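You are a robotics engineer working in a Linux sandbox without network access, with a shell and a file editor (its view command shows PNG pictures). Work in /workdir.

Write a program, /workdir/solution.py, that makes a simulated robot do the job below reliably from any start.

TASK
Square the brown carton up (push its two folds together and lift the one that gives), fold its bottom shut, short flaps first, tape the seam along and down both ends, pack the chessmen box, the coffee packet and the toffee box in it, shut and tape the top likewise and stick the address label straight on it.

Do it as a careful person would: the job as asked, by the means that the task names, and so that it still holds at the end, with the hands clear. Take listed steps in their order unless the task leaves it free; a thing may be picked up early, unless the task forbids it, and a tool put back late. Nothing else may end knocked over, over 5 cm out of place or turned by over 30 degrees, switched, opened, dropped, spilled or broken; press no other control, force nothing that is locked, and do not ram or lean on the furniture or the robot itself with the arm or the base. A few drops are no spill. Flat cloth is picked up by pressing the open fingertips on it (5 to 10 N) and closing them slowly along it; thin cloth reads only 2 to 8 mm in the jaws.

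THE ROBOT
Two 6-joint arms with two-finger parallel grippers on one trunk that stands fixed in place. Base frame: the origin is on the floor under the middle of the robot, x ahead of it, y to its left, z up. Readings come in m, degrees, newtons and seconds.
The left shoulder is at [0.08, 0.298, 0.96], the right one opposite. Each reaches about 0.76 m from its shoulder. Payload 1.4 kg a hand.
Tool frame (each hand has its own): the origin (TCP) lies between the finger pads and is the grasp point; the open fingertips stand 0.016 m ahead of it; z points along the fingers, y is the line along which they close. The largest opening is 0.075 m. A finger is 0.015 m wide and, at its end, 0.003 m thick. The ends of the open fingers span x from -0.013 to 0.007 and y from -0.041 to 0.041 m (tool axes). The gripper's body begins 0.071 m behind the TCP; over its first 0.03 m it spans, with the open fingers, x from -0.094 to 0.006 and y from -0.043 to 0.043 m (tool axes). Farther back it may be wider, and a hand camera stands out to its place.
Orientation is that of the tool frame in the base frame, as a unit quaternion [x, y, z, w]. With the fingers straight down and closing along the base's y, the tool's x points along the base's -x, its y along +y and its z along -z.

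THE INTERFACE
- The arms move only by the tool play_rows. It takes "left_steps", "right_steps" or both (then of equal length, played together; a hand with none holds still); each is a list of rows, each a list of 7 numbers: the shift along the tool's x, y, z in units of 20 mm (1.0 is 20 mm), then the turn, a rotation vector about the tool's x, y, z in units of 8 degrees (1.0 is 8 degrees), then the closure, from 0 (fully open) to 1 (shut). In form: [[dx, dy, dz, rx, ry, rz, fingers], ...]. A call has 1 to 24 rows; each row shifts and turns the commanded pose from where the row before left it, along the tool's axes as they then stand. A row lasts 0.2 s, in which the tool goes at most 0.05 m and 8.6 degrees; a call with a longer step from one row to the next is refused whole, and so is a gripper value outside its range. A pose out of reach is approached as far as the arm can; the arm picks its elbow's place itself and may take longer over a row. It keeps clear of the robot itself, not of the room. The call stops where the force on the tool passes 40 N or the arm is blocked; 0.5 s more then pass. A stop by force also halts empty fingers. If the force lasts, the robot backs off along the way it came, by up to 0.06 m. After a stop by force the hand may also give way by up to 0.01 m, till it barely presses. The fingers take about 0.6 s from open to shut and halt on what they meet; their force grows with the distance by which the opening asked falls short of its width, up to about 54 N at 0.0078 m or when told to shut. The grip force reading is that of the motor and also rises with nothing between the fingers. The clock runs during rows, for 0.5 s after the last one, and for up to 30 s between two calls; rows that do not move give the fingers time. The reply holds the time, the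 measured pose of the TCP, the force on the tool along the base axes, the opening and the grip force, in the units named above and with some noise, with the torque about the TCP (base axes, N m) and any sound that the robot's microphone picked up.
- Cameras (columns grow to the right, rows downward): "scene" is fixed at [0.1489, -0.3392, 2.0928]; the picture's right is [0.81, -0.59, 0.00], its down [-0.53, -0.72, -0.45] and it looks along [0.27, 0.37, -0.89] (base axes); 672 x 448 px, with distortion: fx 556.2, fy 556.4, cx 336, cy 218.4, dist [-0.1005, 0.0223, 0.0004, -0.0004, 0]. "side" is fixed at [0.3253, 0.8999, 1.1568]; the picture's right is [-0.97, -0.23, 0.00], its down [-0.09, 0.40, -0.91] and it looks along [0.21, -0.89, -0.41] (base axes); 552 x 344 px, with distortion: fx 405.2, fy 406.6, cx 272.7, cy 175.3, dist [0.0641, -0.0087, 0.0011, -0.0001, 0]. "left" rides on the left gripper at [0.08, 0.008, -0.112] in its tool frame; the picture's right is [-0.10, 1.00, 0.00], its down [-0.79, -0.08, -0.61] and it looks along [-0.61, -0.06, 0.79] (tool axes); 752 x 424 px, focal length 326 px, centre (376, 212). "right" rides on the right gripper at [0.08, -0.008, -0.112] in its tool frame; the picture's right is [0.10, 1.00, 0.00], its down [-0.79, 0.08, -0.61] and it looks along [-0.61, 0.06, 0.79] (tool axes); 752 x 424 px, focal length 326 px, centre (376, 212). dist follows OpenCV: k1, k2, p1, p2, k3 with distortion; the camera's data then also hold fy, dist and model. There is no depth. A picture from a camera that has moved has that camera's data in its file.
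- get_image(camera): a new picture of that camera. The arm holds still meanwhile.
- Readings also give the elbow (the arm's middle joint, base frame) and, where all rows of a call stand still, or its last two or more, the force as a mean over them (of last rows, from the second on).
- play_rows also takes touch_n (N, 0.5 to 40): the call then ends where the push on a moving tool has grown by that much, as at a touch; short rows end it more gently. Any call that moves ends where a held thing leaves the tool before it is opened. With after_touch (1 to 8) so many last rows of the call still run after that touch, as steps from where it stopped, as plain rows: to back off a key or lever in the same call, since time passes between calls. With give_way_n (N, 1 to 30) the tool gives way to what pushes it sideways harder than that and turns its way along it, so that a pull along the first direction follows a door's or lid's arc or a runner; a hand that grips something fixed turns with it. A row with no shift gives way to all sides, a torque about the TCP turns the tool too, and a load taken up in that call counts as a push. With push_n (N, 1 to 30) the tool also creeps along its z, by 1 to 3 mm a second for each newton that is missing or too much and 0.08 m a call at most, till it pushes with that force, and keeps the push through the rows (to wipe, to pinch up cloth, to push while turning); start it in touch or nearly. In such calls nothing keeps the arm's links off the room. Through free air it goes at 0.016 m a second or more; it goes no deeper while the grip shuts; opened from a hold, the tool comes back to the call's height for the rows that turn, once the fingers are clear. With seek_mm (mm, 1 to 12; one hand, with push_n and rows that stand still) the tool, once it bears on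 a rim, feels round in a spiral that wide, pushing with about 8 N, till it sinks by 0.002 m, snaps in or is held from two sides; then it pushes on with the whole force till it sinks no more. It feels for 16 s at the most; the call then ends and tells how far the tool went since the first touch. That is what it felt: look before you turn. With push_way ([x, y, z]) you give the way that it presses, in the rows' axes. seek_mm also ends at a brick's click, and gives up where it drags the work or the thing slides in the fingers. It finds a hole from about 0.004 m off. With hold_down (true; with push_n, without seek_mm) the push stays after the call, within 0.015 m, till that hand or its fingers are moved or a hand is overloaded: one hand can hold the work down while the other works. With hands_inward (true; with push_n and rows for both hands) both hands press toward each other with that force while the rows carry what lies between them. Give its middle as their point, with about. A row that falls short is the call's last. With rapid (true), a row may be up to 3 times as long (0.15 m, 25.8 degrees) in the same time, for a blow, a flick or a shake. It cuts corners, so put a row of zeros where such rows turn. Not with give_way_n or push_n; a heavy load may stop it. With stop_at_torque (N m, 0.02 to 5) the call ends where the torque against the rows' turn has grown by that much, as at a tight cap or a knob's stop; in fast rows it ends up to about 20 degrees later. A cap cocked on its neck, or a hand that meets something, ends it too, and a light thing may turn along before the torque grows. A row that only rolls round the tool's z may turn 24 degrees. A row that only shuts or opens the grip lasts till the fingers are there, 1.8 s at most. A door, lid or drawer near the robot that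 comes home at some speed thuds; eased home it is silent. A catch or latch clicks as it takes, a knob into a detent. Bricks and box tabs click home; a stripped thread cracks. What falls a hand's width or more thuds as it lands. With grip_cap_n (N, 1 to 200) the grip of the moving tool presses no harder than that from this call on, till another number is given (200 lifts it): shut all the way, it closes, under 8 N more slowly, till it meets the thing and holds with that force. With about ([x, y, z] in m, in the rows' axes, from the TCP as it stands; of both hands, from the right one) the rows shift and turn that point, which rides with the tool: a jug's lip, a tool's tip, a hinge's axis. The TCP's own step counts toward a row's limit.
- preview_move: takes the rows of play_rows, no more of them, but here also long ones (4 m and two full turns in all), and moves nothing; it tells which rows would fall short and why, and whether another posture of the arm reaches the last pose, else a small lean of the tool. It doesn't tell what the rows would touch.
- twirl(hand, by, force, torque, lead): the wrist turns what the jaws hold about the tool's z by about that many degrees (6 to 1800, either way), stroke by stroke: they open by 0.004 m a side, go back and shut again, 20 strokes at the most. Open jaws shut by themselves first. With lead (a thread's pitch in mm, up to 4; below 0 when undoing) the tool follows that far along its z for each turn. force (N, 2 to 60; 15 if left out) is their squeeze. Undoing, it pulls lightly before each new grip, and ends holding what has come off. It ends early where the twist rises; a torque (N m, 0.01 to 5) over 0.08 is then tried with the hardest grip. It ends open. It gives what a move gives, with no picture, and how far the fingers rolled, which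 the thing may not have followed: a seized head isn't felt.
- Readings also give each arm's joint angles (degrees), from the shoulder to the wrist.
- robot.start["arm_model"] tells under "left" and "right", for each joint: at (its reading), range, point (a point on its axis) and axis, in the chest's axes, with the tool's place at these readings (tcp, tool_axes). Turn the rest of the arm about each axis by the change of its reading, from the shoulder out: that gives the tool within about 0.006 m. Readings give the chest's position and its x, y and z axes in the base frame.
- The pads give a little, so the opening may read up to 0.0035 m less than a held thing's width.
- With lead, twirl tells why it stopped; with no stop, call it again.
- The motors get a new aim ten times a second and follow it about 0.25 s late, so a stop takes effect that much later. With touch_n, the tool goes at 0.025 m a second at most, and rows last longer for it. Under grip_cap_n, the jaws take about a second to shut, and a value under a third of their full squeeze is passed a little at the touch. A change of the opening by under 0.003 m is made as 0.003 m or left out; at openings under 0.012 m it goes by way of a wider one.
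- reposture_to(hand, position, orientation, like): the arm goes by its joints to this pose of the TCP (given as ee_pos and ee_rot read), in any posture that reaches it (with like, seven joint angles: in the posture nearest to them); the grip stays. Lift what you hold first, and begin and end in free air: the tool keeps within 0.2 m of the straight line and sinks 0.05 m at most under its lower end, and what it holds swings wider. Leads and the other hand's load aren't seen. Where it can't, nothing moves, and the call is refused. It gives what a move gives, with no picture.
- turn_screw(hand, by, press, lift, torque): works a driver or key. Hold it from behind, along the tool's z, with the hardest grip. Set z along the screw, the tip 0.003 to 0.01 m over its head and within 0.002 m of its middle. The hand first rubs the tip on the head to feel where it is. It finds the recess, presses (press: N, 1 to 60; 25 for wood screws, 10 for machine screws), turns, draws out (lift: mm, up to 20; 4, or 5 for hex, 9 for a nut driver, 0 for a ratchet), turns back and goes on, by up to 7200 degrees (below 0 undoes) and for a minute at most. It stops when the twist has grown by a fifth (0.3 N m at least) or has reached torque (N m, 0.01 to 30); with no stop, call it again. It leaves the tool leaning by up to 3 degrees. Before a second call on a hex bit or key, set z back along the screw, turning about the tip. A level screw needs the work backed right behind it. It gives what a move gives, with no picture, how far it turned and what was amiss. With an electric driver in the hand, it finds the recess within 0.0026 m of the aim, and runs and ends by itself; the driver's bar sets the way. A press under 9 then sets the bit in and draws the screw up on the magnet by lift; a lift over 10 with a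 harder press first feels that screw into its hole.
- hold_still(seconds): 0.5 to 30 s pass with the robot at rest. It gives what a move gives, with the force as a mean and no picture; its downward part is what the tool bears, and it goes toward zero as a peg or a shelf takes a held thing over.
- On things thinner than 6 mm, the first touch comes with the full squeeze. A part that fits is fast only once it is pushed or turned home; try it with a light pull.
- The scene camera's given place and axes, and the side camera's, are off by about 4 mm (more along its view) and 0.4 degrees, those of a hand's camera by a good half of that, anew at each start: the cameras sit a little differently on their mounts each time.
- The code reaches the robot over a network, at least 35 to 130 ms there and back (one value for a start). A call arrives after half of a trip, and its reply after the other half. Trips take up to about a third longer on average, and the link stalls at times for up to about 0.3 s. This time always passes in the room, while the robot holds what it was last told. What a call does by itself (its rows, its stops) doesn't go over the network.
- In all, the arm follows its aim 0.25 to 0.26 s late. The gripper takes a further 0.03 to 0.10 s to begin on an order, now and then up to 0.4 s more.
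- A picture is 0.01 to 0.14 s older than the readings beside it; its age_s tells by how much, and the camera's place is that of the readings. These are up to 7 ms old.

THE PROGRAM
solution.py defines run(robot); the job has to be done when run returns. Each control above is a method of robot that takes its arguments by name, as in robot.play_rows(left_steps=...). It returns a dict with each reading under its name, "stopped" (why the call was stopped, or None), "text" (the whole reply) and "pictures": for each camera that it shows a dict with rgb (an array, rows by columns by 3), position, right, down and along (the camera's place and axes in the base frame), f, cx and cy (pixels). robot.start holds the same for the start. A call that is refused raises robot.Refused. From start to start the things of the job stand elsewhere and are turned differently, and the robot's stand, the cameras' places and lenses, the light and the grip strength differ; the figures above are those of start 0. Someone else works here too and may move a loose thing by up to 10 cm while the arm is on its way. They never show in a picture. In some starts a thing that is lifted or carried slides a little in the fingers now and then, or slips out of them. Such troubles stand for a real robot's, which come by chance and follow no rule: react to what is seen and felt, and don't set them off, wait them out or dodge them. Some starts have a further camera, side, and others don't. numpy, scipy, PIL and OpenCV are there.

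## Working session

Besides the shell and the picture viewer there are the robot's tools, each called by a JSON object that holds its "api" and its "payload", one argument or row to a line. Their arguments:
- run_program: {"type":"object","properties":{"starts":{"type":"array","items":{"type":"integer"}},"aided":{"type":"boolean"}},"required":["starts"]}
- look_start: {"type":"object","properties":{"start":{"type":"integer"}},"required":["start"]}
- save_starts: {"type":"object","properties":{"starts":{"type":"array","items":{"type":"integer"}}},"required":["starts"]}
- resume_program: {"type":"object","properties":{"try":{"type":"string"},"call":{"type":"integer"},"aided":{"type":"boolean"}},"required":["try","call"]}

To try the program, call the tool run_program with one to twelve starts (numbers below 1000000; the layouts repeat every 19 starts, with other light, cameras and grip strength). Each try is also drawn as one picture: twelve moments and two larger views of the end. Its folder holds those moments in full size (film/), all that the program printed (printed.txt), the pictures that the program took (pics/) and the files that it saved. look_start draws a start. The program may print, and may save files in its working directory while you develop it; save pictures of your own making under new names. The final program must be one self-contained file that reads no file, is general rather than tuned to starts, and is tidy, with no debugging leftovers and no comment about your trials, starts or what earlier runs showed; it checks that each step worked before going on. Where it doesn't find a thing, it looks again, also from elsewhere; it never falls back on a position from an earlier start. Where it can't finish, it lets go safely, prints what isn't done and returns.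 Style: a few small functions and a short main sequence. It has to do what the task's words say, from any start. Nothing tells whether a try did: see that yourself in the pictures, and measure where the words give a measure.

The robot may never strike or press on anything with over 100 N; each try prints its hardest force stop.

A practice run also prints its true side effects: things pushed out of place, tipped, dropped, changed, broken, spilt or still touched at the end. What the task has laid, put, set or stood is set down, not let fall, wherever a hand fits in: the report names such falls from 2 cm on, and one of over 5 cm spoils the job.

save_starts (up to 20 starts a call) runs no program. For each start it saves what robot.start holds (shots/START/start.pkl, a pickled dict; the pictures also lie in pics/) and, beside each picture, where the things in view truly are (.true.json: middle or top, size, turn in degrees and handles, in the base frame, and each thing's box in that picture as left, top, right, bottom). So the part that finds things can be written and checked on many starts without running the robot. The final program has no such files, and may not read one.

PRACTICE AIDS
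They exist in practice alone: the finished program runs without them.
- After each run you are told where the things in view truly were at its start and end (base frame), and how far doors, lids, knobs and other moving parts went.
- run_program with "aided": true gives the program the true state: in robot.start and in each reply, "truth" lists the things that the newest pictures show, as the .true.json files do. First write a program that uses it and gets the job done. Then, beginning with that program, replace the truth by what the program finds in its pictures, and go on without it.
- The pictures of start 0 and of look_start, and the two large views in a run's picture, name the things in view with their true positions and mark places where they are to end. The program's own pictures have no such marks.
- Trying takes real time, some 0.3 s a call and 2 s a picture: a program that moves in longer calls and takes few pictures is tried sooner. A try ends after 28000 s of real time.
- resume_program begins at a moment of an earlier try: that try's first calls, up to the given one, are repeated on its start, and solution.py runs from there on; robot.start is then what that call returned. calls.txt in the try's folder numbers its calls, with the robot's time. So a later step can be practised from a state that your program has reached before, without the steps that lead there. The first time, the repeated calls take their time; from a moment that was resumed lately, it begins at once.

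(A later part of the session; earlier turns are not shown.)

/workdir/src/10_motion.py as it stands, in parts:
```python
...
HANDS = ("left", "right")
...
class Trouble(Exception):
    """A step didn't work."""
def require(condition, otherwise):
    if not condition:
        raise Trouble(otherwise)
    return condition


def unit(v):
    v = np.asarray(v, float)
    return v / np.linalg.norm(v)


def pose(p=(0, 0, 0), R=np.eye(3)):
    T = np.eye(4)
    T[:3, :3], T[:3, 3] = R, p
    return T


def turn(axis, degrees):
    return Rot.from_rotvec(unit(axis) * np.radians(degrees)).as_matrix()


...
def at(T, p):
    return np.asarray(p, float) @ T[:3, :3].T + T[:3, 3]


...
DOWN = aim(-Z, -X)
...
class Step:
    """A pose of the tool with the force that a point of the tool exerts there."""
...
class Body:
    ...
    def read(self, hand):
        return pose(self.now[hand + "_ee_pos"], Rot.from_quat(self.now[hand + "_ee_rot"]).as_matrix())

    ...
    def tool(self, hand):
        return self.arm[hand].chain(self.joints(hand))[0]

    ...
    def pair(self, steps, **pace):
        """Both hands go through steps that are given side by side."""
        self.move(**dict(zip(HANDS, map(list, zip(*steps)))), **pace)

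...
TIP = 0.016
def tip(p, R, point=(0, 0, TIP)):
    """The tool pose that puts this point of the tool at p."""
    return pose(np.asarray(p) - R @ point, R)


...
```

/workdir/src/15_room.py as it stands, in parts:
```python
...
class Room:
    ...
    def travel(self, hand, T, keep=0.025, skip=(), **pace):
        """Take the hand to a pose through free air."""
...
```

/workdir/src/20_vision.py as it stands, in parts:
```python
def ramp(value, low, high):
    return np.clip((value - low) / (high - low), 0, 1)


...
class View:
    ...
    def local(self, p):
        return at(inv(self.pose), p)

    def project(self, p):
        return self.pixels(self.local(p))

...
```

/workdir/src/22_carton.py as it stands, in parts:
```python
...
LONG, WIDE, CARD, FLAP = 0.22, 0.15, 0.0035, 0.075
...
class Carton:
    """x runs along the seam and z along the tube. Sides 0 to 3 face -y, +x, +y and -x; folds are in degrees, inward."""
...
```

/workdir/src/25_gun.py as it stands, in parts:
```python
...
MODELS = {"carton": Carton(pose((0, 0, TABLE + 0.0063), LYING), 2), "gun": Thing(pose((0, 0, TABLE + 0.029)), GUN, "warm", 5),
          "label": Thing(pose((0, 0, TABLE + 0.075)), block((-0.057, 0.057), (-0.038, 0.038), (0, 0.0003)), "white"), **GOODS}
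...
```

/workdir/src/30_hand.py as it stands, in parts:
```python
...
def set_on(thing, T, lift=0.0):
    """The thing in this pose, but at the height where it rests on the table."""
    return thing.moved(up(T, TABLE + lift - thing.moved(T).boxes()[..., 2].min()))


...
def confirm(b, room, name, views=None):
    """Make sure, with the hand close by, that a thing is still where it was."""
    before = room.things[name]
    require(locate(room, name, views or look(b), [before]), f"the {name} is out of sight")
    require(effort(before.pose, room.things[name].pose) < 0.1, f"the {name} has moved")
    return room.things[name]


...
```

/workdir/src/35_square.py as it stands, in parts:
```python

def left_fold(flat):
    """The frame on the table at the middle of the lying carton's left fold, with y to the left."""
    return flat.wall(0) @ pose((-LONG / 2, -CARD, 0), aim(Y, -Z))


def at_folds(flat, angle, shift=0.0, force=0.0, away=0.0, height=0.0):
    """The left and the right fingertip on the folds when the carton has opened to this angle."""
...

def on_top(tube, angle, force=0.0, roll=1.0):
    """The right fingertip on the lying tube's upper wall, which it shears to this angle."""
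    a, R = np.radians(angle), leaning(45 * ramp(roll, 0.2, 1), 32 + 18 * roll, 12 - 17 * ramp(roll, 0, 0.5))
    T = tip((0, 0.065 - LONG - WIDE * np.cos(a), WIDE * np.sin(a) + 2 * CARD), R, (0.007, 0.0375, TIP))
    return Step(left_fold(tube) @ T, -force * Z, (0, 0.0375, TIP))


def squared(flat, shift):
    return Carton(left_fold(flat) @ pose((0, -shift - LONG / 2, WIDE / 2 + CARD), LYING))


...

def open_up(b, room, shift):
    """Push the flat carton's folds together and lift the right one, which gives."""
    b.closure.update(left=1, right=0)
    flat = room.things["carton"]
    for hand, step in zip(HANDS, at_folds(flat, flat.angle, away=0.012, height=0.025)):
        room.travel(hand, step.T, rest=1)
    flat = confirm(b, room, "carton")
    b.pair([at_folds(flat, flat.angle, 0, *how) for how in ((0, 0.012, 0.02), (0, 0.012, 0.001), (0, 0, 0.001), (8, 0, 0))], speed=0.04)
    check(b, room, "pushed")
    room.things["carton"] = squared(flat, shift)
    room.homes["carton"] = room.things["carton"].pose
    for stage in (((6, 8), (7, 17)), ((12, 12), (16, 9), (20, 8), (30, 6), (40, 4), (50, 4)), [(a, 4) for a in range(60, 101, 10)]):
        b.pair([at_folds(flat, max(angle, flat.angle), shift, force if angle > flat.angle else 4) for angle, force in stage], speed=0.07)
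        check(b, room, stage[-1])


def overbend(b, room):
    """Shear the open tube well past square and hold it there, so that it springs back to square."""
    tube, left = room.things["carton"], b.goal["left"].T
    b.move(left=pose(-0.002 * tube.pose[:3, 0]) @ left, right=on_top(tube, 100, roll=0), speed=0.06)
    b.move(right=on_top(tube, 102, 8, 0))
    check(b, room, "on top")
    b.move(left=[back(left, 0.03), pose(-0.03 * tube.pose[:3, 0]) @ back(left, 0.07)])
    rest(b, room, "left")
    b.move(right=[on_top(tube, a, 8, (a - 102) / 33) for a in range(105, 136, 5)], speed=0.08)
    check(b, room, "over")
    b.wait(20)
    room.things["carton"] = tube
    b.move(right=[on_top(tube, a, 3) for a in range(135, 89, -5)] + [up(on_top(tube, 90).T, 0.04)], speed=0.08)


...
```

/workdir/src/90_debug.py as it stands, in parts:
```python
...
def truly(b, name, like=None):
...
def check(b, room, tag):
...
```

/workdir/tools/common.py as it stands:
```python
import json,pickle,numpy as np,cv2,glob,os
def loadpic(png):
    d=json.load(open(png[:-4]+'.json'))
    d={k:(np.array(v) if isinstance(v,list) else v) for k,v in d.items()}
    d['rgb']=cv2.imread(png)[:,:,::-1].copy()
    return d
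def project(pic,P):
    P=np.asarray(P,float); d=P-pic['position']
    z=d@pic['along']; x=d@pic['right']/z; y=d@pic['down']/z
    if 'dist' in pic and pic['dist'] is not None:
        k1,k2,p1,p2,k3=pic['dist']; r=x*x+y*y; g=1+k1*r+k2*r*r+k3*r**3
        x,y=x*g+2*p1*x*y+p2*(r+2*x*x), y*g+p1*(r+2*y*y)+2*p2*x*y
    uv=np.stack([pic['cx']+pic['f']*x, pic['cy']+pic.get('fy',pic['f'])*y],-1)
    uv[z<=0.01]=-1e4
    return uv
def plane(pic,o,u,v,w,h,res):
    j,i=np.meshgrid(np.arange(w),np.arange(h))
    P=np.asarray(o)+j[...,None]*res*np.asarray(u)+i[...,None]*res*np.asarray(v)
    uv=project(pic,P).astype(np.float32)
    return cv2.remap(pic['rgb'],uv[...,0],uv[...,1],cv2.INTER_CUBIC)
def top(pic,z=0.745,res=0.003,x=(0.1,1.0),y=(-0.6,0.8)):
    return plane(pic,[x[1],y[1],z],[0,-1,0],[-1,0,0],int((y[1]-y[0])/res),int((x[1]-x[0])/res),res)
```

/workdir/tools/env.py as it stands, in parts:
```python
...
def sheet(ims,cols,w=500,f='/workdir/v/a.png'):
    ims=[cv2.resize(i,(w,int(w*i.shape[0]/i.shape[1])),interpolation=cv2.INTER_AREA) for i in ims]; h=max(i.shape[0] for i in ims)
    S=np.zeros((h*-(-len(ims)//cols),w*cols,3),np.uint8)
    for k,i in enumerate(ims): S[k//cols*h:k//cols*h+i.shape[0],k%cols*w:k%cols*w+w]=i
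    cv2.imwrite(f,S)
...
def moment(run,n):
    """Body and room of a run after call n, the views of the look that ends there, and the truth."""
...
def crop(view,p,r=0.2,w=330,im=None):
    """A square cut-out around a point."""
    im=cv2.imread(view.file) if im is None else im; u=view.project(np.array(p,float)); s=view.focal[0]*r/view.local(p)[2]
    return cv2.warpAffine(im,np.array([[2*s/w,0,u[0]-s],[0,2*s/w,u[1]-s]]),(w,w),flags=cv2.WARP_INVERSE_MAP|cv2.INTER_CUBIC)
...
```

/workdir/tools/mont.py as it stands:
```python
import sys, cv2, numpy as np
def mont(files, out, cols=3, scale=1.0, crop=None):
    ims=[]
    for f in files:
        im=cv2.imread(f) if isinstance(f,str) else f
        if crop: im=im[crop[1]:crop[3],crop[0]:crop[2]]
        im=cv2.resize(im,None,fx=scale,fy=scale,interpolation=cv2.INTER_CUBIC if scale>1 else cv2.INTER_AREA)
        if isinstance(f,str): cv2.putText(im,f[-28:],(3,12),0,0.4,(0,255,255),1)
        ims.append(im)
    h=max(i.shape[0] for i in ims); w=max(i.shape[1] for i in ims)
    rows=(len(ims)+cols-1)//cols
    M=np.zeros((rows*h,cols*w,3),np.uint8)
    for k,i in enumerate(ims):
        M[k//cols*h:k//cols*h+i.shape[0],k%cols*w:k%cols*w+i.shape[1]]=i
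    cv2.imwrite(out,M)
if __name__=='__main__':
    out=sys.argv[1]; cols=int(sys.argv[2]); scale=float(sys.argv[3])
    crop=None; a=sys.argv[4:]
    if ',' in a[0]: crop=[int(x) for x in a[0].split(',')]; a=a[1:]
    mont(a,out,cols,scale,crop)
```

```bash
cd /workdir; cat src/90_debug.py; cat exp/q2.py; cat tools/env.py; cat tools/bench.py; cat tools/at.sh tools/res.sh tools/brief.sh tools/last.sh
```

```text
import pickle
import sys
import time
import traceback

np.set_printoptions(precision=4, suppress=True, linewidth=200)


Body.force = lambda self, hand: np.array(self.now[hand + "_ft_force"])


def true_carton(T, last=None):
    """pose (z toward the true bottom), angle, folds of (true top, true bottom)."""
    sides = ("front", "right", "back", "left")
    angle = next((T[f"brown carton {s} wall"]["now"] for s in ("left", "right") if f"brown carton {s} wall" in T), 90)
    folds = [[T.get(f"brown carton {s} {e} flap", {}).get("now", last[2][k][i] if last else 0) for i, s in enumerate(sides)] for k, e in enumerate(("top", "bottom"))]
    M = Carton(np.eye(4), angle, *folds).boxes().mean(1)
    names = [n for s in sides for n in ("brown carton" if s == "front" else f"brown carton {s} wall", f"brown carton {s} top flap", f"brown carton {s} bottom flap")]
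    A, B = np.array([(m, T[n]["centre"]) for m, n in zip(M, names) if n in T]).transpose(1, 0, 2)
    R = Rot.align_vectors(B - B.mean(0), A - A.mean(0))[0].as_matrix()
    return pose(B.mean(0) - R @ A.mean(0), R), angle, folds


def truly(b, name, like=None):
    T = {t["name"]: t for t in getattr(b.robot, "truth", None) or []}
    if name == "carton" and sum("carton" in n for n in T) > 3:
        b.last = P, a, f = true_carton(T, getattr(b, "last", None))
        return Carton(P, a, *f).renamed(like.pose[:3, :3] if like else turn(Z, 50))
    t = T.get(dict(gun="red tape gun", label="address label").get(name, name))
    if t:
        thing = MODELS[name].moved(pose(t["centre"], turn(Z, t["yaw"] + 90 * (name == "label"))) @ pose((-0.093, -0.017, 0) if name == "gun" else (0, 0, 0)))
        thing.tilt = t.get("tilt")
        return thing


def report(room, name, thing, met, tries):
    b = room.body
    t = truly(b, name, thing)
    e = ""
    if t:
        e = f"err={((thing.pose - t.pose)[:3, 3] * 1000).round().astype(int)} {(heading(thing.pose) - heading(t.pose) + 90) % 180 - 90:.1f}" + (f" a{thing.angle - t.angle:.0f}" if name == "carton" else f" tilt {t.tilt}" * bool(t.tilt))
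    if met < 0.45 or name == "carton" or tries == 0 or (t and (np.linalg.norm((thing.pose - t.pose)[:3, 3]) > 0.008 or abs((heading(thing.pose) - heading(t.pose) + 90) % 180 - 90) > 4)):
      print(f"  see #{getattr(b.robot, 'n', 0)} {name[:6]} met={met:.2f}/{tries}", thing if name == "carton" else f"{thing.pose[:3, 3].round(3)} yaw={heading(thing.pose):.0f}", e)


def check(b, room, tag):
    if hasattr(b, "dry"):
        return b.dry(tag)
    for c in globals().get("CAMS", ()):
        b.picture(c)
    lag = lambda h: np.round((at(b.tool(h), TIP * Z) - at(b.goal[h].T, TIP * Z)) * 1000).astype(int)
    print(f" {tag} #{b.robot.n}", tag not in ("gripped", "put") and truly(b, "carton", room.things.get("carton")) or "", *[f"| {h[0]} {lag(h)} {apart(b.tool(h), b.goal[h].T)[1]:.0f}d F={b.force(h).round().astype(int)} o={b.opening(h) * 1000:.1f}" for h in HANDS if apart(b.goal[h].T, REST[h])[0] > 0.02 and (h in room.held or not room.held)], b.now.get("heard", "")[:30])


def troubled(b, room):
    print("   at", "/".join(f"{f.name}" for f in traceback.extract_tb(sys.exc_info()[2])[1:]), f"#{b.robot.n}", [round(b.opening(h) * 1000, 1) for h in HANDS], b.heard[-30:])
    b.troubles = getattr(b, "troubles", 0) + 1
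    if b.troubles > globals().get("TROUBLES", 12):
        raise RuntimeError("enough")


def true_roller(b, c):
    C = truly(b, "carton", c)
    for t in b.robot.truth or []:
        if "gun" in t["name"] and C:
            h = t["handles"][0]
            m, h = at(inv(up(C.pose, TOP)), [t["centre"], h["centre"] if isinstance(h, dict) else h])
            z = complex(*(m - h)[::2]) / complex(0.093, -0.017)
            p = complex(*m[::2]) + z / abs(z) * complex(0.231 - 0.093, 0.05)
            return f"true {p.real * 1000:.0f} {(h[1] + (m - h)[1] * 2.48) * 1000:.0f} {p.imag * 1000:.0f} s{np.degrees(np.angle(-z)):.0f} c{(at(inv(c.pose), C.pose[:3, 3]) * 1000).round().astype(int)}"
    return ""


def rolled(b, c, grip):
    if not hasattr(b, "dry"):
        P = at(inv(c.pose) @ b.tool("left") @ inv(grip), ROLLER) - TOP * Z
        print(f"  roller #{b.robot.n}", (P * 1000).round().astype(int), (b.force("left") @ c.pose[:3, :3]).round().astype(int), true_roller(b, c), f"o={b.opening('left') * 1000:.1f}", b.now.get("heard", "")[:40])
        for k in globals().get("CAMS", ()):
            b.picture(k)


class Logged:
    """Counts and records the calls."""

    def __init__(self, robot, first=0):
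        self.robot, self.start, self.Refused, self.n, self.log, self.truth = robot, robot.start, robot.Refused, first, [], None
        self.states = {}

    def __getattr__(self, name):
        def call(**k):
            self.states[self.n] = pickle.dumps(snapshot(*self.owner, None))
            r = getattr(self.robot, name)(**k)
            self.n += 1
            self.truth = (self.truth or []) * (name == "get_image") + (r.get("truth") or [])
            self.log.append(dict(n=self.n, name=name, args={a: v for a, v in k.items() if "steps" not in a}, **{a: v for a, v in r.items() if a not in ("pictures", "text")}))
            return r
        return call


def plain(v):
    if isinstance(v, (Thing, Carton, Step, Arm)):
        return ("object", type(v).__name__, plain(vars(v)))
    return {k: plain(x) for k, x in v.items()} if isinstance(v, dict) else v


def revive(v):
    if isinstance(v, tuple) and len(v) == 3 and isinstance(v[0], str) and v[0] == "object":
        o = object.__new__(globals()[v[1]])
        vars(o).update(revive(v[2]))
        return o
    return {k: revive(x) for k, x in v.items()} if isinstance(v, dict) else v


def snapshot(b, room, k):
    return plain(dict(k=k, n=b.robot.n, body={a: v for a, v in vars(b).items() if a not in ("robot", "now")}, room={a: v for a, v in vars(room).items() if a != "body"}))


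def mark(b, room, k, text):
    print(f"== {k} {text} #{getattr(b.robot, 'n', 0)} t={b.now['time']:.0f} cpu={time.process_time():.0f}")
    if not hasattr(b, "dry"):
        pickle.dump(snapshot(b, room, k), open(f"state{k}.pkl", "wb"))


final_run = run


def run(robot):
    state = revive(pickle.loads(STATE)) if "STATE" in globals() else None
    robot = Logged(robot, state["n"] if state else 0)
    if state:
        b = object.__new__(Body)
        vars(b).update({"clamped": {}, "astray": set(), **state["body"]}, robot=robot, now=robot.start)
    else:
        b = Body(robot)
    room = Room(b)
    vars(room).update(state["room"] if state else {})
    robot.owner = b, room
    try:
        if "test" in globals():
            test(b, room)
        else:
            work(b, room, state["k"] if state else 0, globals().get("LAST", 99))
    except Exception:
        print("".join(l[:150] + "\n" for l in traceback.format_exc().split("\n") if "~~" not in l and "^^" not in l))
    pickle.dump(robot.log, open("log.pkl", "wb"))
    pickle.dump({**robot.states, robot.n: pickle.dumps(snapshot(b, room, None))}, open("states.pkl", "wb"))
    print(" " * 3000)

OUTER = (0, -0.0375, TIP)


def at_folds(flat, angle, shift=0.0, force=0.0, away=0.0, height=0.0, catch=0.0):
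    F, a, y = left_fold(flat), np.radians(angle), -shift * ramp(angle, flat.angle + 28, 100)
    across = np.array([0, LONG + WIDE * np.cos(a), -WIDE * np.sin(a)])
    left = tip((0, y + 0.002 + away, 0.01 * ramp(angle, 14, 36) + height), turn(X, -32) @ DOWN, (0, -0.003, TIP))
    right = tip((0, y - away, height + catch) - across, turn(X, 30) @ DOWN, OUTER)
    push = force * F[:3, :3] @ unit(across)
    return Step(F @ left, -push - 3 * Z * (force > 0 and angle < 14)), Step(F @ right, push, OUTER)


def test(b, room):
    def state(tag):
        t = truly(b, "carton", flat)
        T = {t["name"]: t for t in b.robot.truth}
        a = next(T[n]["now"] for n in ("brown carton left wall", "brown carton right wall") if n in T)
        P = at(inv(left_fold(t)), [at(b.tool("left"), (0, -0.003, TIP)), at(b.tool("right"), OUTER)])
        d = np.linalg.norm(P[0] - P[1])
        P[1] -= (0, -LONG - WIDE * np.cos(np.radians(a)), WIDE * np.sin(np.radians(a)))
        print(f"{tag} a={a} z={(P[:, 2] * 1000).round(1)} d={d * 1000:.1f}", end=" | ")
        return a, d

    for dz in (-0.002, 0.002, 0, None):
        flat = room.things["carton"]
        t = truly(b, "carton", flat)
        if t:
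            flat = Carton(pose((-0.003, 0, 0)) @ set_on(flat, t.pose).pose, 2)
        f = partial(at_folds, flat)
        b.closure.update(left=1, right=0)
        b.pair([f(2, 0, 0, 0.012, 0.03), f(2, 0, 0, 0.01, -0.001, -0.008)], speed=0.05, rest=1)
        z0 = at(b.tool("right"), OUTER)[2]
        want, catch = z0 + 0.0072 + (dz or 0), 0.0
        print("\n", dz, "table", round((z0 - TABLE) * 1000, 1), end=" ")
        for away in (0.01, 0.008, 0.005):
            b.pair([f(2, 0, 0, away, -0.001, catch)], speed=0.04)
            miss = want - at(b.tool("right"), OUTER)[2]
            catch += miss
            print(round(miss * 1000, 1), end=" ")
        catch -= 0.001
        print("catch", round(catch * 1000, 1))
        b.pair([f(2, 0, 0, 0, 0, catch), f(2, 0, 6, 0, 0, catch)], speed=0.04)
        if state("6N")[1] > 0.355:
            if dz is not None:
                for force in (8, 11, 14, 18, 23):
                    b.pair([f(5, 0, force, 0, 0, catch)], rest=1)
                    a, d = state(f"{force}N")
                    if a > 3.5 or d < 0.345:
                        break
            else:
                for stage in (((6, 8),), ((7, 22),), ((12, 20), (16, 17)), ((20, 14), (30, 8)), ((40, 6), (50, 5)), ((60, 5), (70, 4), (80, 4)), ((90, 4), (100, 4))):
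                    b.pair([f(angle, 0.08, force, 0, 0, catch - 0.0065 * ramp(angle, 12, 50)) for angle, force in stage], speed=0.07)
                    state(stage[-1])
                    print()
                room.things["carton"] = squared(flat, 0.08)
                overbend(b, room)
                check(b, room, "end")
                return
        b.pair([f(2.5, 0, 6, 0, 0, catch), f(2, 0, 3, 0, 0, catch), f(2, 0, 0, 0.012, 0.002, catch), f(2, 0, 0, 0.012, 0.03)], speed=0.06)
import sys,glob; sys.path.insert(0,'/workdir/tools')
from common import *
from mont import mont
for f in sorted(glob.glob('/workdir/src/*.py')): exec(compile(open(f).read(),f,'exec'))
class Fake:
    Refused=ValueError
    def __init__(s,n): s.start=pickle.load(open(f'/workdir/shots/{n}/start.pkl','rb'))
def truth0(s):
    T={}
    for c in ['scene','left','right','side']:
        for t in json.load(open(f'/workdir/shots/{s}/pics/000_{c}.true.json'))['things']: T[t['name']]=t
    return T
def line(im,pic,P,col=(0,255,0),closed=True,s=1):
    P=np.array(P); 
    if closed: P=np.vstack([P,P[:1]])
    for a,c in zip(P,P[1:]):
        uv=project(pic,np.linspace(a,c,12))
        for u,v in zip(uv,uv[1:]):
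            if abs(u).max()<3000 and abs(v).max()<3000: cv2.line(im,tuple((((u+.5)*s-.5)*16).astype(int)),tuple((((v+.5)*s-.5)*16).astype(int)),col,1,cv2.LINE_AA,4)
def rect(t,z=None):
    T=pose(t['centre'],turn(Z,t['yaw'])); a,c,h=np.array(t['size'])/2
    return at(T,[[a,c,h],[-a,c,h],[-a,-c,h],[a,-c,h]])
def draw(view,boxes,col=(0,255,0),im=None,local=False):
    if im is None: im=np.clip(view.rgb[:,:,::-1]*(0.6+0.4*view.free[...,None]),0,255).astype(np.uint8).copy()
    B=boxes if local else view.local(boxes)
    w,n=outline(view,B,2)
    for u in view.pixels(w@B.reshape(-1,3)):
        if 0<=u[0]<im.shape[1]-1 and 0<=u[1]<im.shape[0]-1: im[int(round(u[1])),int(round(u[0]))]=col
    return im
def rd(r,h): return pose(r[h+'_ee_pos'],Rot.from_quat(r[h+'_ee_rot']).as_matrix())
def jq(r,h): return np.array(r[h+'_joint angles'])[[0,1,3,4,5,6]]
def vec(T): return np.r_[T[:3,3]*1000,np.degrees(Rot.from_matrix(T[:3,:3]).as_rotvec())]
def flat0(s):
    T=truth0(s)
    return true_carton(T)[0]
def runpics(run,cam=None):
    """Views of a run's own pictures, hand cameras corrected by begin()'s offsets."""
    d=sorted(glob.glob(f'/workdir/runs/{run}*'))[0]; b=begin(Fake(16)); out=[]
    files=[f for f in sorted(glob.glob(d+'/pics/*.png'),key=lambda f:int(os.path.basename(f).split('_')[0])) if '/000_' not in f]
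    L=pickle.load(open(d+'/log.pkl','rb')); files=files[-sum(r['name']=='get_image' for r in L):]
    for r in L:
        if 'left_ee_pos' in r: b.now=r
        if r['name']=='get_image':
            f=files.pop(0); p=loadpic(f); c=r['args']['camera']
            if c in HANDS:
                T=b.tool(c)@inv(b.read(c))@View(p).given; p.update(position=T[:3,3],right=T[:3,0],down=T[:3,1],along=T[:3,2])
            p.update(file=f,cam=c,now=b.now,truth={t['name']:t for t in r.get('truth') or []})
            if cam in(None,c): out.append(p)
    return out
def startviews(s):
    b=Body(Fake(s)); b.picture=lambda c:b.now['pictures'][c]
    return b,[View(b,c) for c in b.mount]
def draw(view,boxes,col=(0,255,0),im=None):
    if im is None: im=np.clip(170*view.rgb[:,:,::-1]*(1-0.5*view.hidden[...,None]*[1,1,0]),0,255).astype(np.uint8).copy()
    B=view.local(boxes); w,n=outline(view,B,2)
    for u in view.pixels(w@B.reshape(-1,3)):
        if 0<=u[0]<im.shape[1]-1 and 0<=u[1]<im.shape[0]-1: cv2.circle(im,(int(round(u[0])),int(round(u[1]))),1,col,-1)
    return im
def sheet(ims,cols,w=500,f='/workdir/v/a.png'):
    ims=[cv2.resize(i,(w,int(w*i.shape[0]/i.shape[1])),interpolation=cv2.INTER_AREA) for i in ims]; h=max(i.shape[0] for i in ims)
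    S=np.zeros((h*-(-len(ims)//cols),w*cols,3),np.uint8)
    for k,i in enumerate(ims): S[k//cols*h:k//cols*h+i.shape[0],k%cols*w:k%cols*w+w]=i
    cv2.imwrite(f,S)
def true_things(T):
    out={}
    for n,m in MODELS.items():
        t=T.get(dict(gun='red tape gun',label='address label').get(n,n))
        if n=='carton': P,a,f=true_carton(T); out[n]=Carton(P,a,*f)
        elif t: out[n]=m.moved(pose(t['centre'],turn(Z,t['yaw']+90*(n=='label')))@pose((-0.093,-0.017,0) if n=='gun' else (0,0,0)))
    return out
def err(a,t):
    D=a.pose[:3,:3]@t.pose[:3,:3].T; return np.r_[(a.pose-t.pose)[:3,3]*1000,(np.degrees(np.arctan2(D[1,0],D[0,0]))+90)%180-90]
def runviews(d,b=None):
    """Views of a whole run's pictures."""
    d='/workdir/runs/'+d; s=int(d.split('start')[1]); b=b or Body(Fake(s%19)); out=[]; T=truth0(s%19)
    files=sorted(glob.glob(d+'/pics/*.png'),key=lambda f:int(os.path.basename(f).split('_')[0]))
    L=pickle.load(open(d+'/log.pkl','rb')); files=files[-sum(r['name']=='get_image' for r in L):]
    for r in L:
        if 'left_ee_pos' in r: b.now=r
        if r['name']=='get_image':
            f=files.pop(0); b.picture=lambda c:loadpic(f); out.append(View(b,r['args']['camera'])); out[-1].file=f
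            T.update({t['name']:t for t in r.get('truth') or []})
    return b,out,T
def survey68(s):
    C=pickle.load(open('/workdir/v/cal68.pkl','rb'))[s]; b=Body(Fake(s))
    for h in HANDS: b.arm[h].offset,b.arm[h].shift=C[0][h]
    b.mount=C[1]; b,V,T=runviews(f'068_start{s}',b); return b,V,T,Carton(C[2],2)
def world(s):
    b=Body(Fake(s)); C=pickle.load(open('/workdir/v/cal68.pkl','rb'))[s]; room=Room(b)
    for h in HANDS: b.arm[h].adjust(C[0][h][0],np.r_[C[0][h][1],0,0,0])
    W=pickle.load(open('/workdir/v/worlds.pkl','rb'))[s]
    room.things={n:Carton(P,2) if n=='carton' else MODELS[n].moved(P) if n in MODELS else Thing(P,p) for n,(P,p) in W.items()}
    room.things['chessmen box']=true_things(truth0(s))['chessmen box']
    room.things['feeder']=Thing(room.things['label'].pose,FEEDER)
    return b,room
def why(room,ways,skip=('carton','gun',*GOODS),gap=0.075):
    out=[]
    for h,P in ways.items():
        g=room.gauge(h,(*skip,*HANDS),gap); out.append(h[0]+': '+' '.join(f"{min(m,80-abs(q[4]-90)):.0f}/{min(99,g(q)*1000):.0f}" for q,m in map(room.body.arm[h].solve,P)))
    return ' | '.join(out)
def moment(run,n):
    """Body and room of a run after call n, the views of the look that ends there, and the truth."""
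    d=sorted(glob.glob(f'/workdir/runs/{run}*'))[0]; st=revive(pickle.loads(pickle.load(open(d+'/states.pkl','rb'))[n]))
    [a.adjust(a.offset,np.r_[a.shift,0,0,0]) for a in st["body"]["arm"].values() if hasattr(a,"shift")]
    b=object.__new__(Body); vars(b).update(st['body']); room=Room(b); vars(room).update(st['room'])
    L=pickle.load(open(d+'/log.pkl','rb')); I=[r for r in L if r['name']=='get_image']
    files=sorted(glob.glob(d+'/pics/*.png'),key=lambda f:int(os.path.basename(f).split('_')[0]))[-len(I):]; V=[]; T={}
    for r in L:
        if r['n']>n: break
        if 'left_ee_pos' in r: b.now=r
        T.update({t['name']:t for t in r.get('truth') or []})
        V=V+[(r['args']['camera'],files[[i['n'] for i in I].index(r['n'])])] if r['name']=='get_image' else []
    views=[]
    for c,f in V: b.picture=lambda c:loadpic(f); views.append(View(b,c)); views[-1].file=f
    b.robot=type('R',(),dict(truth=list(T.values()),n=n)); return b,room,views,T
def crop(view,p,r=0.2,w=330,im=None):
    """A square cut-out around a point."""
    im=cv2.imread(view.file) if im is None else im; u=view.project(np.array(p,float)); s=view.focal[0]*r/view.local(p)[2]
    return cv2.warpAffine(im,np.array([[2*s/w,0,u[0]-s],[0,2*s/w,u[1]-s]]),(w,w),flags=cv2.WARP_INVERSE_MAP|cv2.INTER_CUBIC)
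def crops(moments,r=0.2,w=330,name='carton',cols=None):
    ims=[]
    for run,n in moments:
        b,room,V,T=moment(run,n); t=truly(b,name) or room.things[name]
        ims+=[cv2.putText(crop(v,t.pose[:3,3],r,w),f'{run[-2:]} #{n} {v.camera}',(3,12),0,0.45,(0,255,255),1) for v in V]
    sheet(ims,cols or len(V),w)
def calls(run,a,z):
    d=sorted(glob.glob(f'/workdir/runs/{run}*'))[0]
    return [r for r in pickle.load(open(d+'/log.pkl','rb')) if a<=r['n']<=z]
"""Vision benchmark on recorded looks: bench.py RUNS NAMES [stride] [far]"""
exec(open('/workdir/tools/env.py').read())
import time
def looks(run):
    L=calls(run,0,9999); out=[]; k=0
    first=min(pickle.load(open(f,'rb'))['n'] for f in glob.glob(sorted(glob.glob(f'/workdir/runs/{run}*'))[0]+'/state[1-9]*.pkl'))
    for r,nx in zip(L,L[1:]+[{'name':''}]):
        k=k+1 if r['name']=='get_image' else 0
        if k>=3 and nx['name']!='get_image' and r['n']>first: out.append(r['n'])
    return out
if __name__=='__main__':
  stride=int(sys.argv[3]) if len(sys.argv)>3 else 1; far=len(sys.argv)>4
  R={}; rng=np.random.default_rng(0)
  def report(room,name,thing,met,tries): global last; last=thing,met,tries
  for run in sys.argv[1].split(','):
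    run='075_start'+run if len(run)<4 else run; shift=None
    for n in looks(run)[::stride]:
        b,room,V,T=moment(run,n)
        if shift is None: shift=pose((room.things['carton'].pose-truly(b,'carton',room.things['carton']).pose)[:3,3]*(1,1,0))
        for name in list(room.things):
            t=name in MODELS and truly(b,name,room.things[name])
            if t and name!='carton': room.things[name]=t.moved(shift@t.pose)
        for name in list(room.things):
            if name not in MODELS or not any(name.startswith(a) for a in sys.argv[2].split(',')) or name in [h[0] for h in room.held.values()]: continue
            t=truly(b,name,room.things[name])
            if not t: continue
            t=t.moved(shift@t.pose); keep=room.things[name]
            if abs(set_on(t,t.pose).pose[2,3]-t.pose[2,3])>0.005 or 0.02<abs(t.pose[2,2])<0.98 or abs(t.pose[2,0])>0.03: continue
            g=keep.moved(pose(t.pose[:3,3]*(1,1,0)+keep.pose[2,3]*Z+turn(Z,rng.uniform(0,360))@X*(0.08 if far else 0.006),turn(Z,rng.normal()*(15 if far else 2))@t.pose[:3,:3]))
            t0=time.time(); ok=locate(room,name,V,[g]); room.things[name]=keep
            e=err(last[0],t); R.setdefault(name,[]).append((np.hypot(*e[:2]),abs(e[3]),last[1],ok,time.time()-t0,f'{run[-2:]}#{n}'))
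  for name,r in R.items():
    A=np.array([x[:5] for x in r],float); ok=A[:,3]>0
    print(name,len(A),'missed',(~ok).sum(),'mm',np.percentile(A[ok,0],(50,90,100)).round(1),'deg',np.percentile(A[ok,1],(50,90,100)).round(1),'met',np.percentile(A[ok,2],(10,50)).round(2),'t',A[:,4].mean().round(2))
    print('   ',*[f'{x[5]}:{x[0]:.0f}mm/{x[1]:.0f}d/{x[2]:.2f}' for x in r if not x[3] or x[0]>8 or x[1]>4][:12])
#!/bin/bash
# at.sh TRYDIR CALL files: solution with the state after that call, for a test(b, room)
cd /workdir; python3 - "$1" "$2" <<'P'
import sys,pickle
raw=pickle.load(open(f'runs/{sys.argv[1]}/states.pkl','rb'))[int(sys.argv[2])]
open('/tmp/state.py','w').write(f'\nSTATE={raw!r}\n')
P
tools/mk.sh /tmp/state.py "${@:3}"
#!/bin/bash
# res.sh TRYDIR K [LAST] [extra files]: solution that resumes at step K
cd /workdir; python3 - "$1" "$2" "${3:-99}" <<'P'
import sys,pickle
raw=open(f'runs/{sys.argv[1]}/state{sys.argv[2]}.pkl','rb').read(); print('call',pickle.loads(raw)['n'])
open('/tmp/state.py','w').write(f'\nSTATE={raw!r}\nLAST={sys.argv[3]}\n')
P
tools/mk.sh /tmp/state.py "${@:4}"
#!/bin/bash
# brief.sh RUNPREFIX [context lines] : steps and troubles only
for d in /workdir/runs/$1*; do echo "#### $(basename $d)"; grep -v "roller #" $d/printed.txt | sed 's/  */ /g; s/ (the readings are.*//; s/the force on the tool passed its limit/force/; s/ z=[-0-9.]*//; s/un=\[0 0 0 0\] //; s/un=\[90 90 90 90\] //' | grep -B${2:-0} -E "^Trouble|^ at |^Not done|Error|label off|hangs|^flat|^place" --no-group-separator | cut -c1-170 | uniq -c | sed 's/^ *1 //' | head -${3:-40}; grep "^==" $d/printed.txt | tail -1; done
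#!/bin/bash
# last.sh [width] [run prefix]
cd /workdir; d=$(ls -d runs/* | tail -1); n=${d%%_*}_; [ -n "$2" ] && n=runs/$2; for r in ${n}*; do echo "== $r"; grep -v '^ *$' $r/printed.txt | sed 's/ \+/ /g; s/\[ /[/g; s/\([[ =-]\)0\./\1./g' | cut -c1-${1:-170}; done
```

```bash
cd /workdir; tools/last.sh 260; cat tools/sub.py; cat tools/dry.py | head -80; cat tools/dryall.sh
```

```text
== runs/077_start34
 -.002 table .8 1.9 -.0 -1.2 catch -.4
6N a=2.0 z=[3.3 2.1] d=362.2 | 8N a=2.0 z=[2.7 2.2] d=360.6 | 11N a=2.0 z=[3.1 3. ] d=359.1 | 14N a=2.0 z=[3.3 3.3] d=356.6 | 18N a=5.1 z=[3.8 3.4] d=354.0 | 
 .002 table .4 6.1 .6 -1.1 catch 4.6
6N a=2.0 z=[1.3 6.7] d=362.3 | 8N a=2.0 z=[1.6 7.1] d=360.9 | 11N a=2.0 z=[1.3 7.8] d=358.9 | 14N a=4.9 z=[1.7 7.8] d=356.9 | 
 0 table .5 3.8 .2 -.2 catch 2.8
6N a=2.0 z=[2.9 4.9] d=361.6 | 8N a=2.8 z=[3.9 4.2] d=360.1 | 11N a=4.8 z=[3.1 4.9] d=358.1 | 
 None table .1 5.0 -.2 -.8 catch 3.0
6N a=2.0 z=[2.2 3.8] d=362.6 | (6, 8) a=2.0 z=[2.1 5. ] d=361.1 | 
(7, 22) a=8.2 z=[2.9 5.7] d=351.3 | 
(16, 17) a=16.1 z=[3. 4.9] d=351.8 | 
(30, 8) a=29.6 z=[3.7 4.3] d=349.1 | 
(50, 5) a=46.9 z=[3.3 4.1] d=334.3 | 
(80, 4) a=79.5 z=[1.7 2.6] d=284.2 | 
(100, 4) a=108.8 z=[-1.8 3.9] d=231.0 | 
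 on top #147 [.411 .137 .816] yaw=-92.8 z=.00 a=104 un=[0 0 0 2] ov=[0 0 0 0] | l [0 1 1] 1d F=[-1 0 -1] o=.0 | r [9 1 4] 3d F=[-2 -1 15] o=74.9 
 over #150 [.405 .158 .797] yaw=-93.2 z=-.00 a=135 un=[0 0 0 1] ov=[0 0 0 0] | r [0 -1 -4] 1d F=[2 2 9] o=74.9 
 end #152 [.402 .108 .819] yaw=-93.0 z=-.00 a=93 un=[0 0 0 1] ov=[0 0 0 0] | r [1 0 -2] 0d F=[1 0 -1] o=74.9 
def sub(p,*pairs):
    p='/workdir/'+p; s=open(p).read()
    for a,b in zip(pairs[::2],pairs[1::2]):
        assert a in s,(p,a); s=s.replace(a,b)
    open(p,'w').write(s)
"""dry.py LAYOUTS [first last] [-v]: runs the steps on a phantom robot."""
exec(open('/workdir/tools/env.py').read())
import time,io,contextlib
VERB='-v' in sys.argv; A=[a for a in sys.argv[1:] if a[0]!='-']
def phantom(s):
    b,room=world(s); b.now=dict(b.now); Q={}
    def setp(h,T): Q[h]=b.arm[h].solve(T)[0]; b.goal[h]=Step(T)
    for h in HANDS: setp(h,REST[h])
    b.joints=lambda h:Q[h]; b.opening=lambda h:room.things[room.held[h][0]].size[1]*(room.held[h][0]!='label') if h in room.held else 0.075*(1-b.closure[h])
    b.wait=lambda s:None; b.W={}; b.rows=0
    def note(k,v,where):
        if v<b.W.get(k,(99,))[0]: b.W[k]=(v,where)
    def play(tracks,**o):
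        st=[f for f in traceback.extract_stack() if '/src/' in f.filename and not any(x in f.filename for x in('10_','15_','80_'))]; where='/'.join(f'{f.name}:{f.lineno}' for f in st[-2:])
        G={h:room.gauge(h,('carton','fingers',*HANDS,*[n for n in room.things if n in MODELS and st and st[-1].name in('pick','put','clamp','let_go')])) for h in tracks}
        for steps in zip(*tracks.values()):
            b.rows+=1
            for h,s_ in zip(tracks,steps):
                b.arm[h].order(s_.T,s_.wrench); Q[h],m=b.arm[h].solve(s_.T); note('m'+h[0],m,where); b.goal[h]=s_
            for h in tracks:
                if h not in room.held or st and st[-1].name not in('pick','put'): note('room',G[h](Q[h])*1000,h[0]+' '+where)
            (c1,r1),(c2,r2)=(room.shape(h,Q[h]) for h in HANDS); note('arms',(cdist(c1,c2)-r1[:,None]-r2).min()*1000,where)
        b.heard+='rip'+'snap'*('tape_far_end' in where and b.heard=='')
    room.seen['carton']=room.things['carton']; b.play=play; b.dry=lambda tag:None
    return b,room
look=lambda b:[]
locate=lambda room,name,views,guesses,roam=0:room.things.__setitem__(name,guesses[0]) or room.seen.__setitem__(name,guesses[0]) or True
refine=lambda views,scores,thing,spread:(1,thing)
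report=lambda *a:0
def clamp(b,hand,width,force=0): b.grip(hand,1,6); b.clamped[hand]=width
_lead=lead_roller
def lead_roller(*a,**k):
    p=_lead(*a,**k); return p-0.02*Z*(p[0]>0.135)
_put=put
def put(b,room,hand,T):
    print('  put',hand,room.held[hand][0],room.things[room.held[hand][0]].pose[:2,3].round(2),'->',T[:2,3].round(2),round(heading(T)),room.ease); _put(b,room,hand,T)
_drag=drag
def drag(b,room,name,goal,spots,force):
    print('  drag',*spots,name,room.things[name].pose[:2,3].round(2),round(heading(room.things[name].pose)),'->',goal[:2,3].round(2),round(heading(goal))); _drag(b,room,name,goal,spots,force)
if __name__=='__main__':
  for s in map(int,A[0].split(',')):
    b,room=phantom(s); print('#### layout',s)
    for k,(text,step) in list(enumerate(STEPS))[1:int(A[1])+1 if len(A)>1 else 99]:
        b.W={}; t=time.time(); err_=None
        try: free_hands(b,room); review(b,room); step(b,room)
        except Trouble as e: err_=str(e)+' @ '+'/'.join(f'{f.name}:{f.lineno}' for f in traceback.extract_tb(sys.exc_info()[2]) if '/src/' in f.filename)
        bad={k_:(round(v),w) for k_,(v,w) in b.W.items() if VERB or v<dict(arms=22,room=5).get(k_,3)}
        if bad or err_ or VERB or time.time()-t>8: print(f' {k} {text[:14]} {time.time()-t:.0f}s',*[f'{k_}={v}({w})' for k_,(v,w) in bad.items()],'!! '+err_ if err_ else '')
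        if err_: break
    print('  rows',b.rows)
#!/bin/bash
cd /workdir; python3 tools/dry.py ${1:-16,0,1,2,3,4} $3 > /tmp/a.txt 2>&1 & python3 tools/dry.py ${2:-5,7,8,11,13,14} $3 > /tmp/b.txt 2>&1; wait; cat /tmp/a.txt /tmp/b.txt | grep -v "put left gun \[\(.*\)\] -> \[\1\]" | grep -v "hangs\|rows\|^ *[0-9]* shut and tape .*s arms=1[5-9](tape:[0-9a-z:/]*) *$" | sed 's/chessmen box/chess/; s/coffee packet/coffee/; s/toffee box/toffee/; s/place //; s/ \+/ /g; s/0\././g; s/\[ /[/g; s/put right/R/; s/put left/L/' | tr '\n' ';' | sed 's/#### layout/\n##/g'; echo
```

```bash
cd /workdir; cp -r src old/src_077; python3 - <<'P'
import sys; sys.path.insert(0,'tools')
from sub import sub
s=open('src/35_square.py').read()
a=s.index('def at_folds'); z=s.index('def on_top')
s=s[:a]+'''def at_folds(flat, angle, shift=0.0, force=0.0, away=0.0, height=0.0, catch=0.003):
    """The left and the right fingertip on the folds when the carton has opened to this angle; catch raises the right one."""
    F, a, y = left_fold(flat), np.radians(angle), -shift * ramp(angle, flat.angle + 28, 100 + flat.angle / 2)
    across = np.array([0, LONG + WIDE * np.cos(a), -WIDE * np.sin(a)])
    left = tip((0, y + 0.002 + away, 0.01 * ramp(angle, 14, 36) + height), turn(X, -32) @ DOWN, (0, -0.003, TIP))
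    right = tip((0, y - away, height + catch - 0.0065 * ramp(angle, 12, 50)) - across, turn(X, 30) @ DOWN, OUTER)
    push = force * F[:3, :3] @ unit(across)
    return Step(F @ left, -push - 3 * Z * (force > 0 and angle < 14)), Step(F @ right, push, OUTER)


'''+s[z:]
s=s.replace("100 + flat.angle / 2)","100)").replace("ramp(angle, flat.angle + 28, 100)","ramp(angle, min(flat.angle + 28, 80), 100)")
s=s.replace('''

def left_fold''','''

OUTER = (0, -0.0375, TIP)


def left_fold''',1)
a=s.index('def open_up'); z=s.index('def overbend')
s=s[:a]+'''def level_fingertip(b, flat):
    """Touch the table with the right fingertip and raise it from there to the middle of the fold; returns the catch for that."""
    folds, rise = partial(at_folds, flat, flat.angle), WIDE * np.sin(np.radians(flat.angle))
    b.pair([folds(away=0.012, height=0.02), folds(away=0.01, height=-0.001, catch=-0.003 - rise)], speed=0.05, rest=1)
    wanted, catch = at(b.tool("right"), OUTER)[2] + 0.002 + rise, 0.0
    for away in (0.01, 0.008, 0.005):
        b.pair([folds(away=away, height=-0.001, catch=catch)], speed=0.04)
        catch += wanted - at(b.tool("right"), OUTER)[2]
    return catch - 0.001


def open_up(b, room, shift):
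    """Push the flat carton's folds together and lift the right one, which gives."""
    def push(*stages, speed=0.07):
        b.pair([at_folds(flat, max(angle, flat.angle), shift, force if angle >= flat.angle else min(force, 4), catch=catch) for angle, force in stages], speed=speed)
        check(b, room, stages[-1])
        return np.linalg.norm(at(b.tool("left"), (0, -0.003, TIP)) - at(b.tool("right"), OUTER))

    b.closure.update(left=1, right=0)
    flat = room.things["carton"]
    for hand, step in zip(HANDS, at_folds(flat, flat.angle, away=0.012, height=0.025)):
        room.travel(hand, step.T, rest=1)
    flat = confirm(b, room, "carton")
    flat = set_on(Carton(flat.pose, 2), flat.pose) if flat.angle < 6 else flat
    catch = level_fingertip(b, flat) if flat.angle < 12 else 0.003
    b.pair([at_folds(flat, flat.angle, away=0.005 + 0.007 * (flat.angle >= 12), catch=catch)], speed=0.05)
    span = push((2, 0), (2, 6), speed=0.04)
    print("   span", round(span, 4), round(catch, 4))  # dbg
    require(span > 0.35 or flat.angle > 12, "the fingertips miss the folds")
    room.things["carton"] = squared(flat, shift)
    room.homes["carton"] = room.things["carton"].pose
    push((6, 8), (7, 22))
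    if push((12, 20), (16, 17), (20, 14), (30, 8)) > span - 0.007 and flat.angle < 12:
        push((20, 8), (10, 8), (2, 6), (2, 0))
        raise Trouble("the carton doesn't open")
    push((40, 6), (50, 5), (60, 5), (70, 4), (80, 4), (90, 4), (100, 4))


'''+s[z:]
open('src/35_square.py','w').write(s)
P
grep -n "def set_on" -A3 src/30_hand.py; python3 - <<'P'
exec(open('/workdir/tools/env.py').read())
c=MODELS['carton']; print(c.pose[2,3], set_on(c,c.pose).pose[2,3])
P
```

```text
14:def set_on(thing, T, lift=0.0):
15-    """The thing in this pose, but at the height where it rests on the table."""
16-    return thing.moved(up(T, TABLE + lift - thing.moved(T).boxes()[..., 2].min()))
17-
0.7463 0.7461174622526876
```

```bash
cd /workdir; (time python3 tools/bench.py 20,25,28 ch,co,to,gu 2 > /tmp/a.txt 2>&1) 2>&1 | grep real & python3 tools/bench.py 22,29,34 ch,co,to,gu 2 > /tmp/b.txt 2>&1; wait; cat /tmp/a.txt /tmp/b.txt
```

```text
real	1m4.752s
gun 47 missed 1 mm [ 6.  11.  24.6] deg [1.7 4.  9.8] met [0.47 0.59] t 0.69
    20#145:9mm/4d/0.33 20#158:25mm/10d/0.54 20#194:8mm/2d/0.63 25#150:9mm/4d/0.43 28#97:12mm/5d/0.52 28#111:13mm/5d/0.51 28#125:11mm/4d/0.47 28#139:11mm/4d/0.49 28#151:11mm/4d/0.49
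chessmen box 33 missed 0 mm [ 2.4  5.7 13.8] deg [1.3 2.3 4. ] met [0.69 0.74] t 0.04
    20#128:14mm/0d/0.70 20#453:3mm/4d/1.00
coffee packet 39 missed 0 mm [2.6 4.6 9.8] deg [0.8 3.  3.9] met [0.67 0.95] t 0.05
    28#85:10mm/2d/0.48
toffee box 42 missed 1 mm [ 3.2  6.5 11.5] deg [1.  6.5 8.1] met [0.4  0.56] t 0.13
    20#96:8mm/1d/0.46 20#112:3mm/1d/0.23 20#128:10mm/4d/0.38 20#406:2mm/5d/0.56 25#70:1mm/5d/0.43 25#86:4mm/5d/0.49 25#98:1mm/6d/0.39 25#110:1mm/5d/0.41 25#124:1mm/5d/0.41 25#138:1mm/5d/0.40 25#150:1mm/7d/0.40 28#85:11mm/1d/0.48
gun 58 missed 0 mm [ 3.8  9.  44.5] deg [ 1.3  3.3 18.2] met [0.49 0.66] t 0.44
    22#88:8mm/0d/0.56 22#104:8mm/0d/0.61 29#89:9mm/0d/0.59 29#171:10mm/6d/0.52 34#98:17mm/8d/0.56 34#134:8mm/2d/0.45 34#171:12mm/6d/0.55 34#193:16mm/8d/0.51 34#229:9mm/3d/0.46 34#243:45mm/18d/0.53
chessmen box 48 missed 0 mm [  3.    6.2 129.2] deg [ 1.5  4.  82.9] met [0.36 0.61] t 0.09
    22#104:6mm/5d/0.53 22#385:12mm/6d/0.61 29#430:128mm/83d/0.35 29#482:129mm/83d/0.34 34#70:5mm/4d/0.73 34#243:8mm/3d/0.60
coffee packet 51 missed 0 mm [ 1.2  3.2 14.9] deg [1.4 3.6 4.5] met [0.7  0.89] t 0.04
    22#104:11mm/0d/0.62 22#385:15mm/2d/0.80 34#207:0mm/5d/0.77 34#243:0mm/4d/0.72
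toffee box 53 missed 2 mm [ 3.5  5.7 11.7] deg [1.3 4.3 6.1] met [0.54 0.64] t 0.09
    22#201:6mm/1d/0.00 22#256:6mm/4d/0.00 22#370:12mm/0d/0.69 29#73:3mm/5d/0.48 29#89:4mm/6d/0.41 29#171:5mm/4d/0.55 29#300:3mm/4d/0.59 29#378:4mm/5d/0.68 34#171:2mm/4d/0.72 34#207:3mm/4d/0.71 34#243:3mm/4d/0.73
```

```bash
cd /workdir; cat > /tmp/t.py <<'P'
exec(open('/workdir/tools/env.py').read())
ims=[]
for run,n in (('20',158),('28',111),('34',243),('34',98),('29',171),('22',88)):
    b,room,V,T=moment('075_start'+run,n)
    t=truly(b,'gun'); print(run,n,[ (k,v) for k,v in T['red tape gun'].items() if k in('size','centre','yaw','tilt','handles')])
    for v in V:
        u=v.project(t.pose[:3,3])
        if v.local(t.pose[:3,3])[2]>0.05 and 0<u[0]<v.size[1] and 0<u[1]<v.size[0] and len(ims)<12:
            ims.append(cv2.putText(crop(v,at(t.pose,(0.09,0,0)),0.19,400),f'{run} #{n} {v.camera}',(3,12),0,0.45,(0,255,255),1))
sheet(ims,4,400)
P
python3 /tmp/t.py
```

```text
20 158 [('centre', [0.354, 0.553, 0.769]), ('size', [0.307, 0.125, 0.058]), ('yaw', -20.0), ('tilt', 0), ('handles', [[0.26, 0.568, 0.769]])]
28 111 [('centre', [0.408, 0.569, 0.769]), ('size', [0.307, 0.125, 0.058]), ('yaw', -30.0), ('tilt', 0), ('handles', [[0.318, 0.6, 0.769]])]
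34 243 [('centre', [0.518, 0.527, 0.769]), ('size', [0.307, 0.125, 0.058]), ('yaw', -39.0), ('tilt', 0), ('handles', [[0.435, 0.573, 0.769]])]
34 98 [('centre', [0.518, 0.527, 0.769]), ('size', [0.307, 0.125, 0.058]), ('yaw', -39.0), ('tilt', 0), ('handles', [[0.435, 0.573, 0.769]])]
29 171 [('centre', [0.496, 0.662, 0.769]), ('size', [0.307, 0.125, 0.058]), ('yaw', -29.0), ('tilt', 0), ('handles', [[0.405, 0.692, 0.769]])]
22 88 [('centre', [0.342, 0.587, 0.769]), ('size', [0.307, 0.125, 0.058]), ('yaw', -20.0), ('tilt', 0), ('handles', [[0.248, 0.602, 0.769]])]
```

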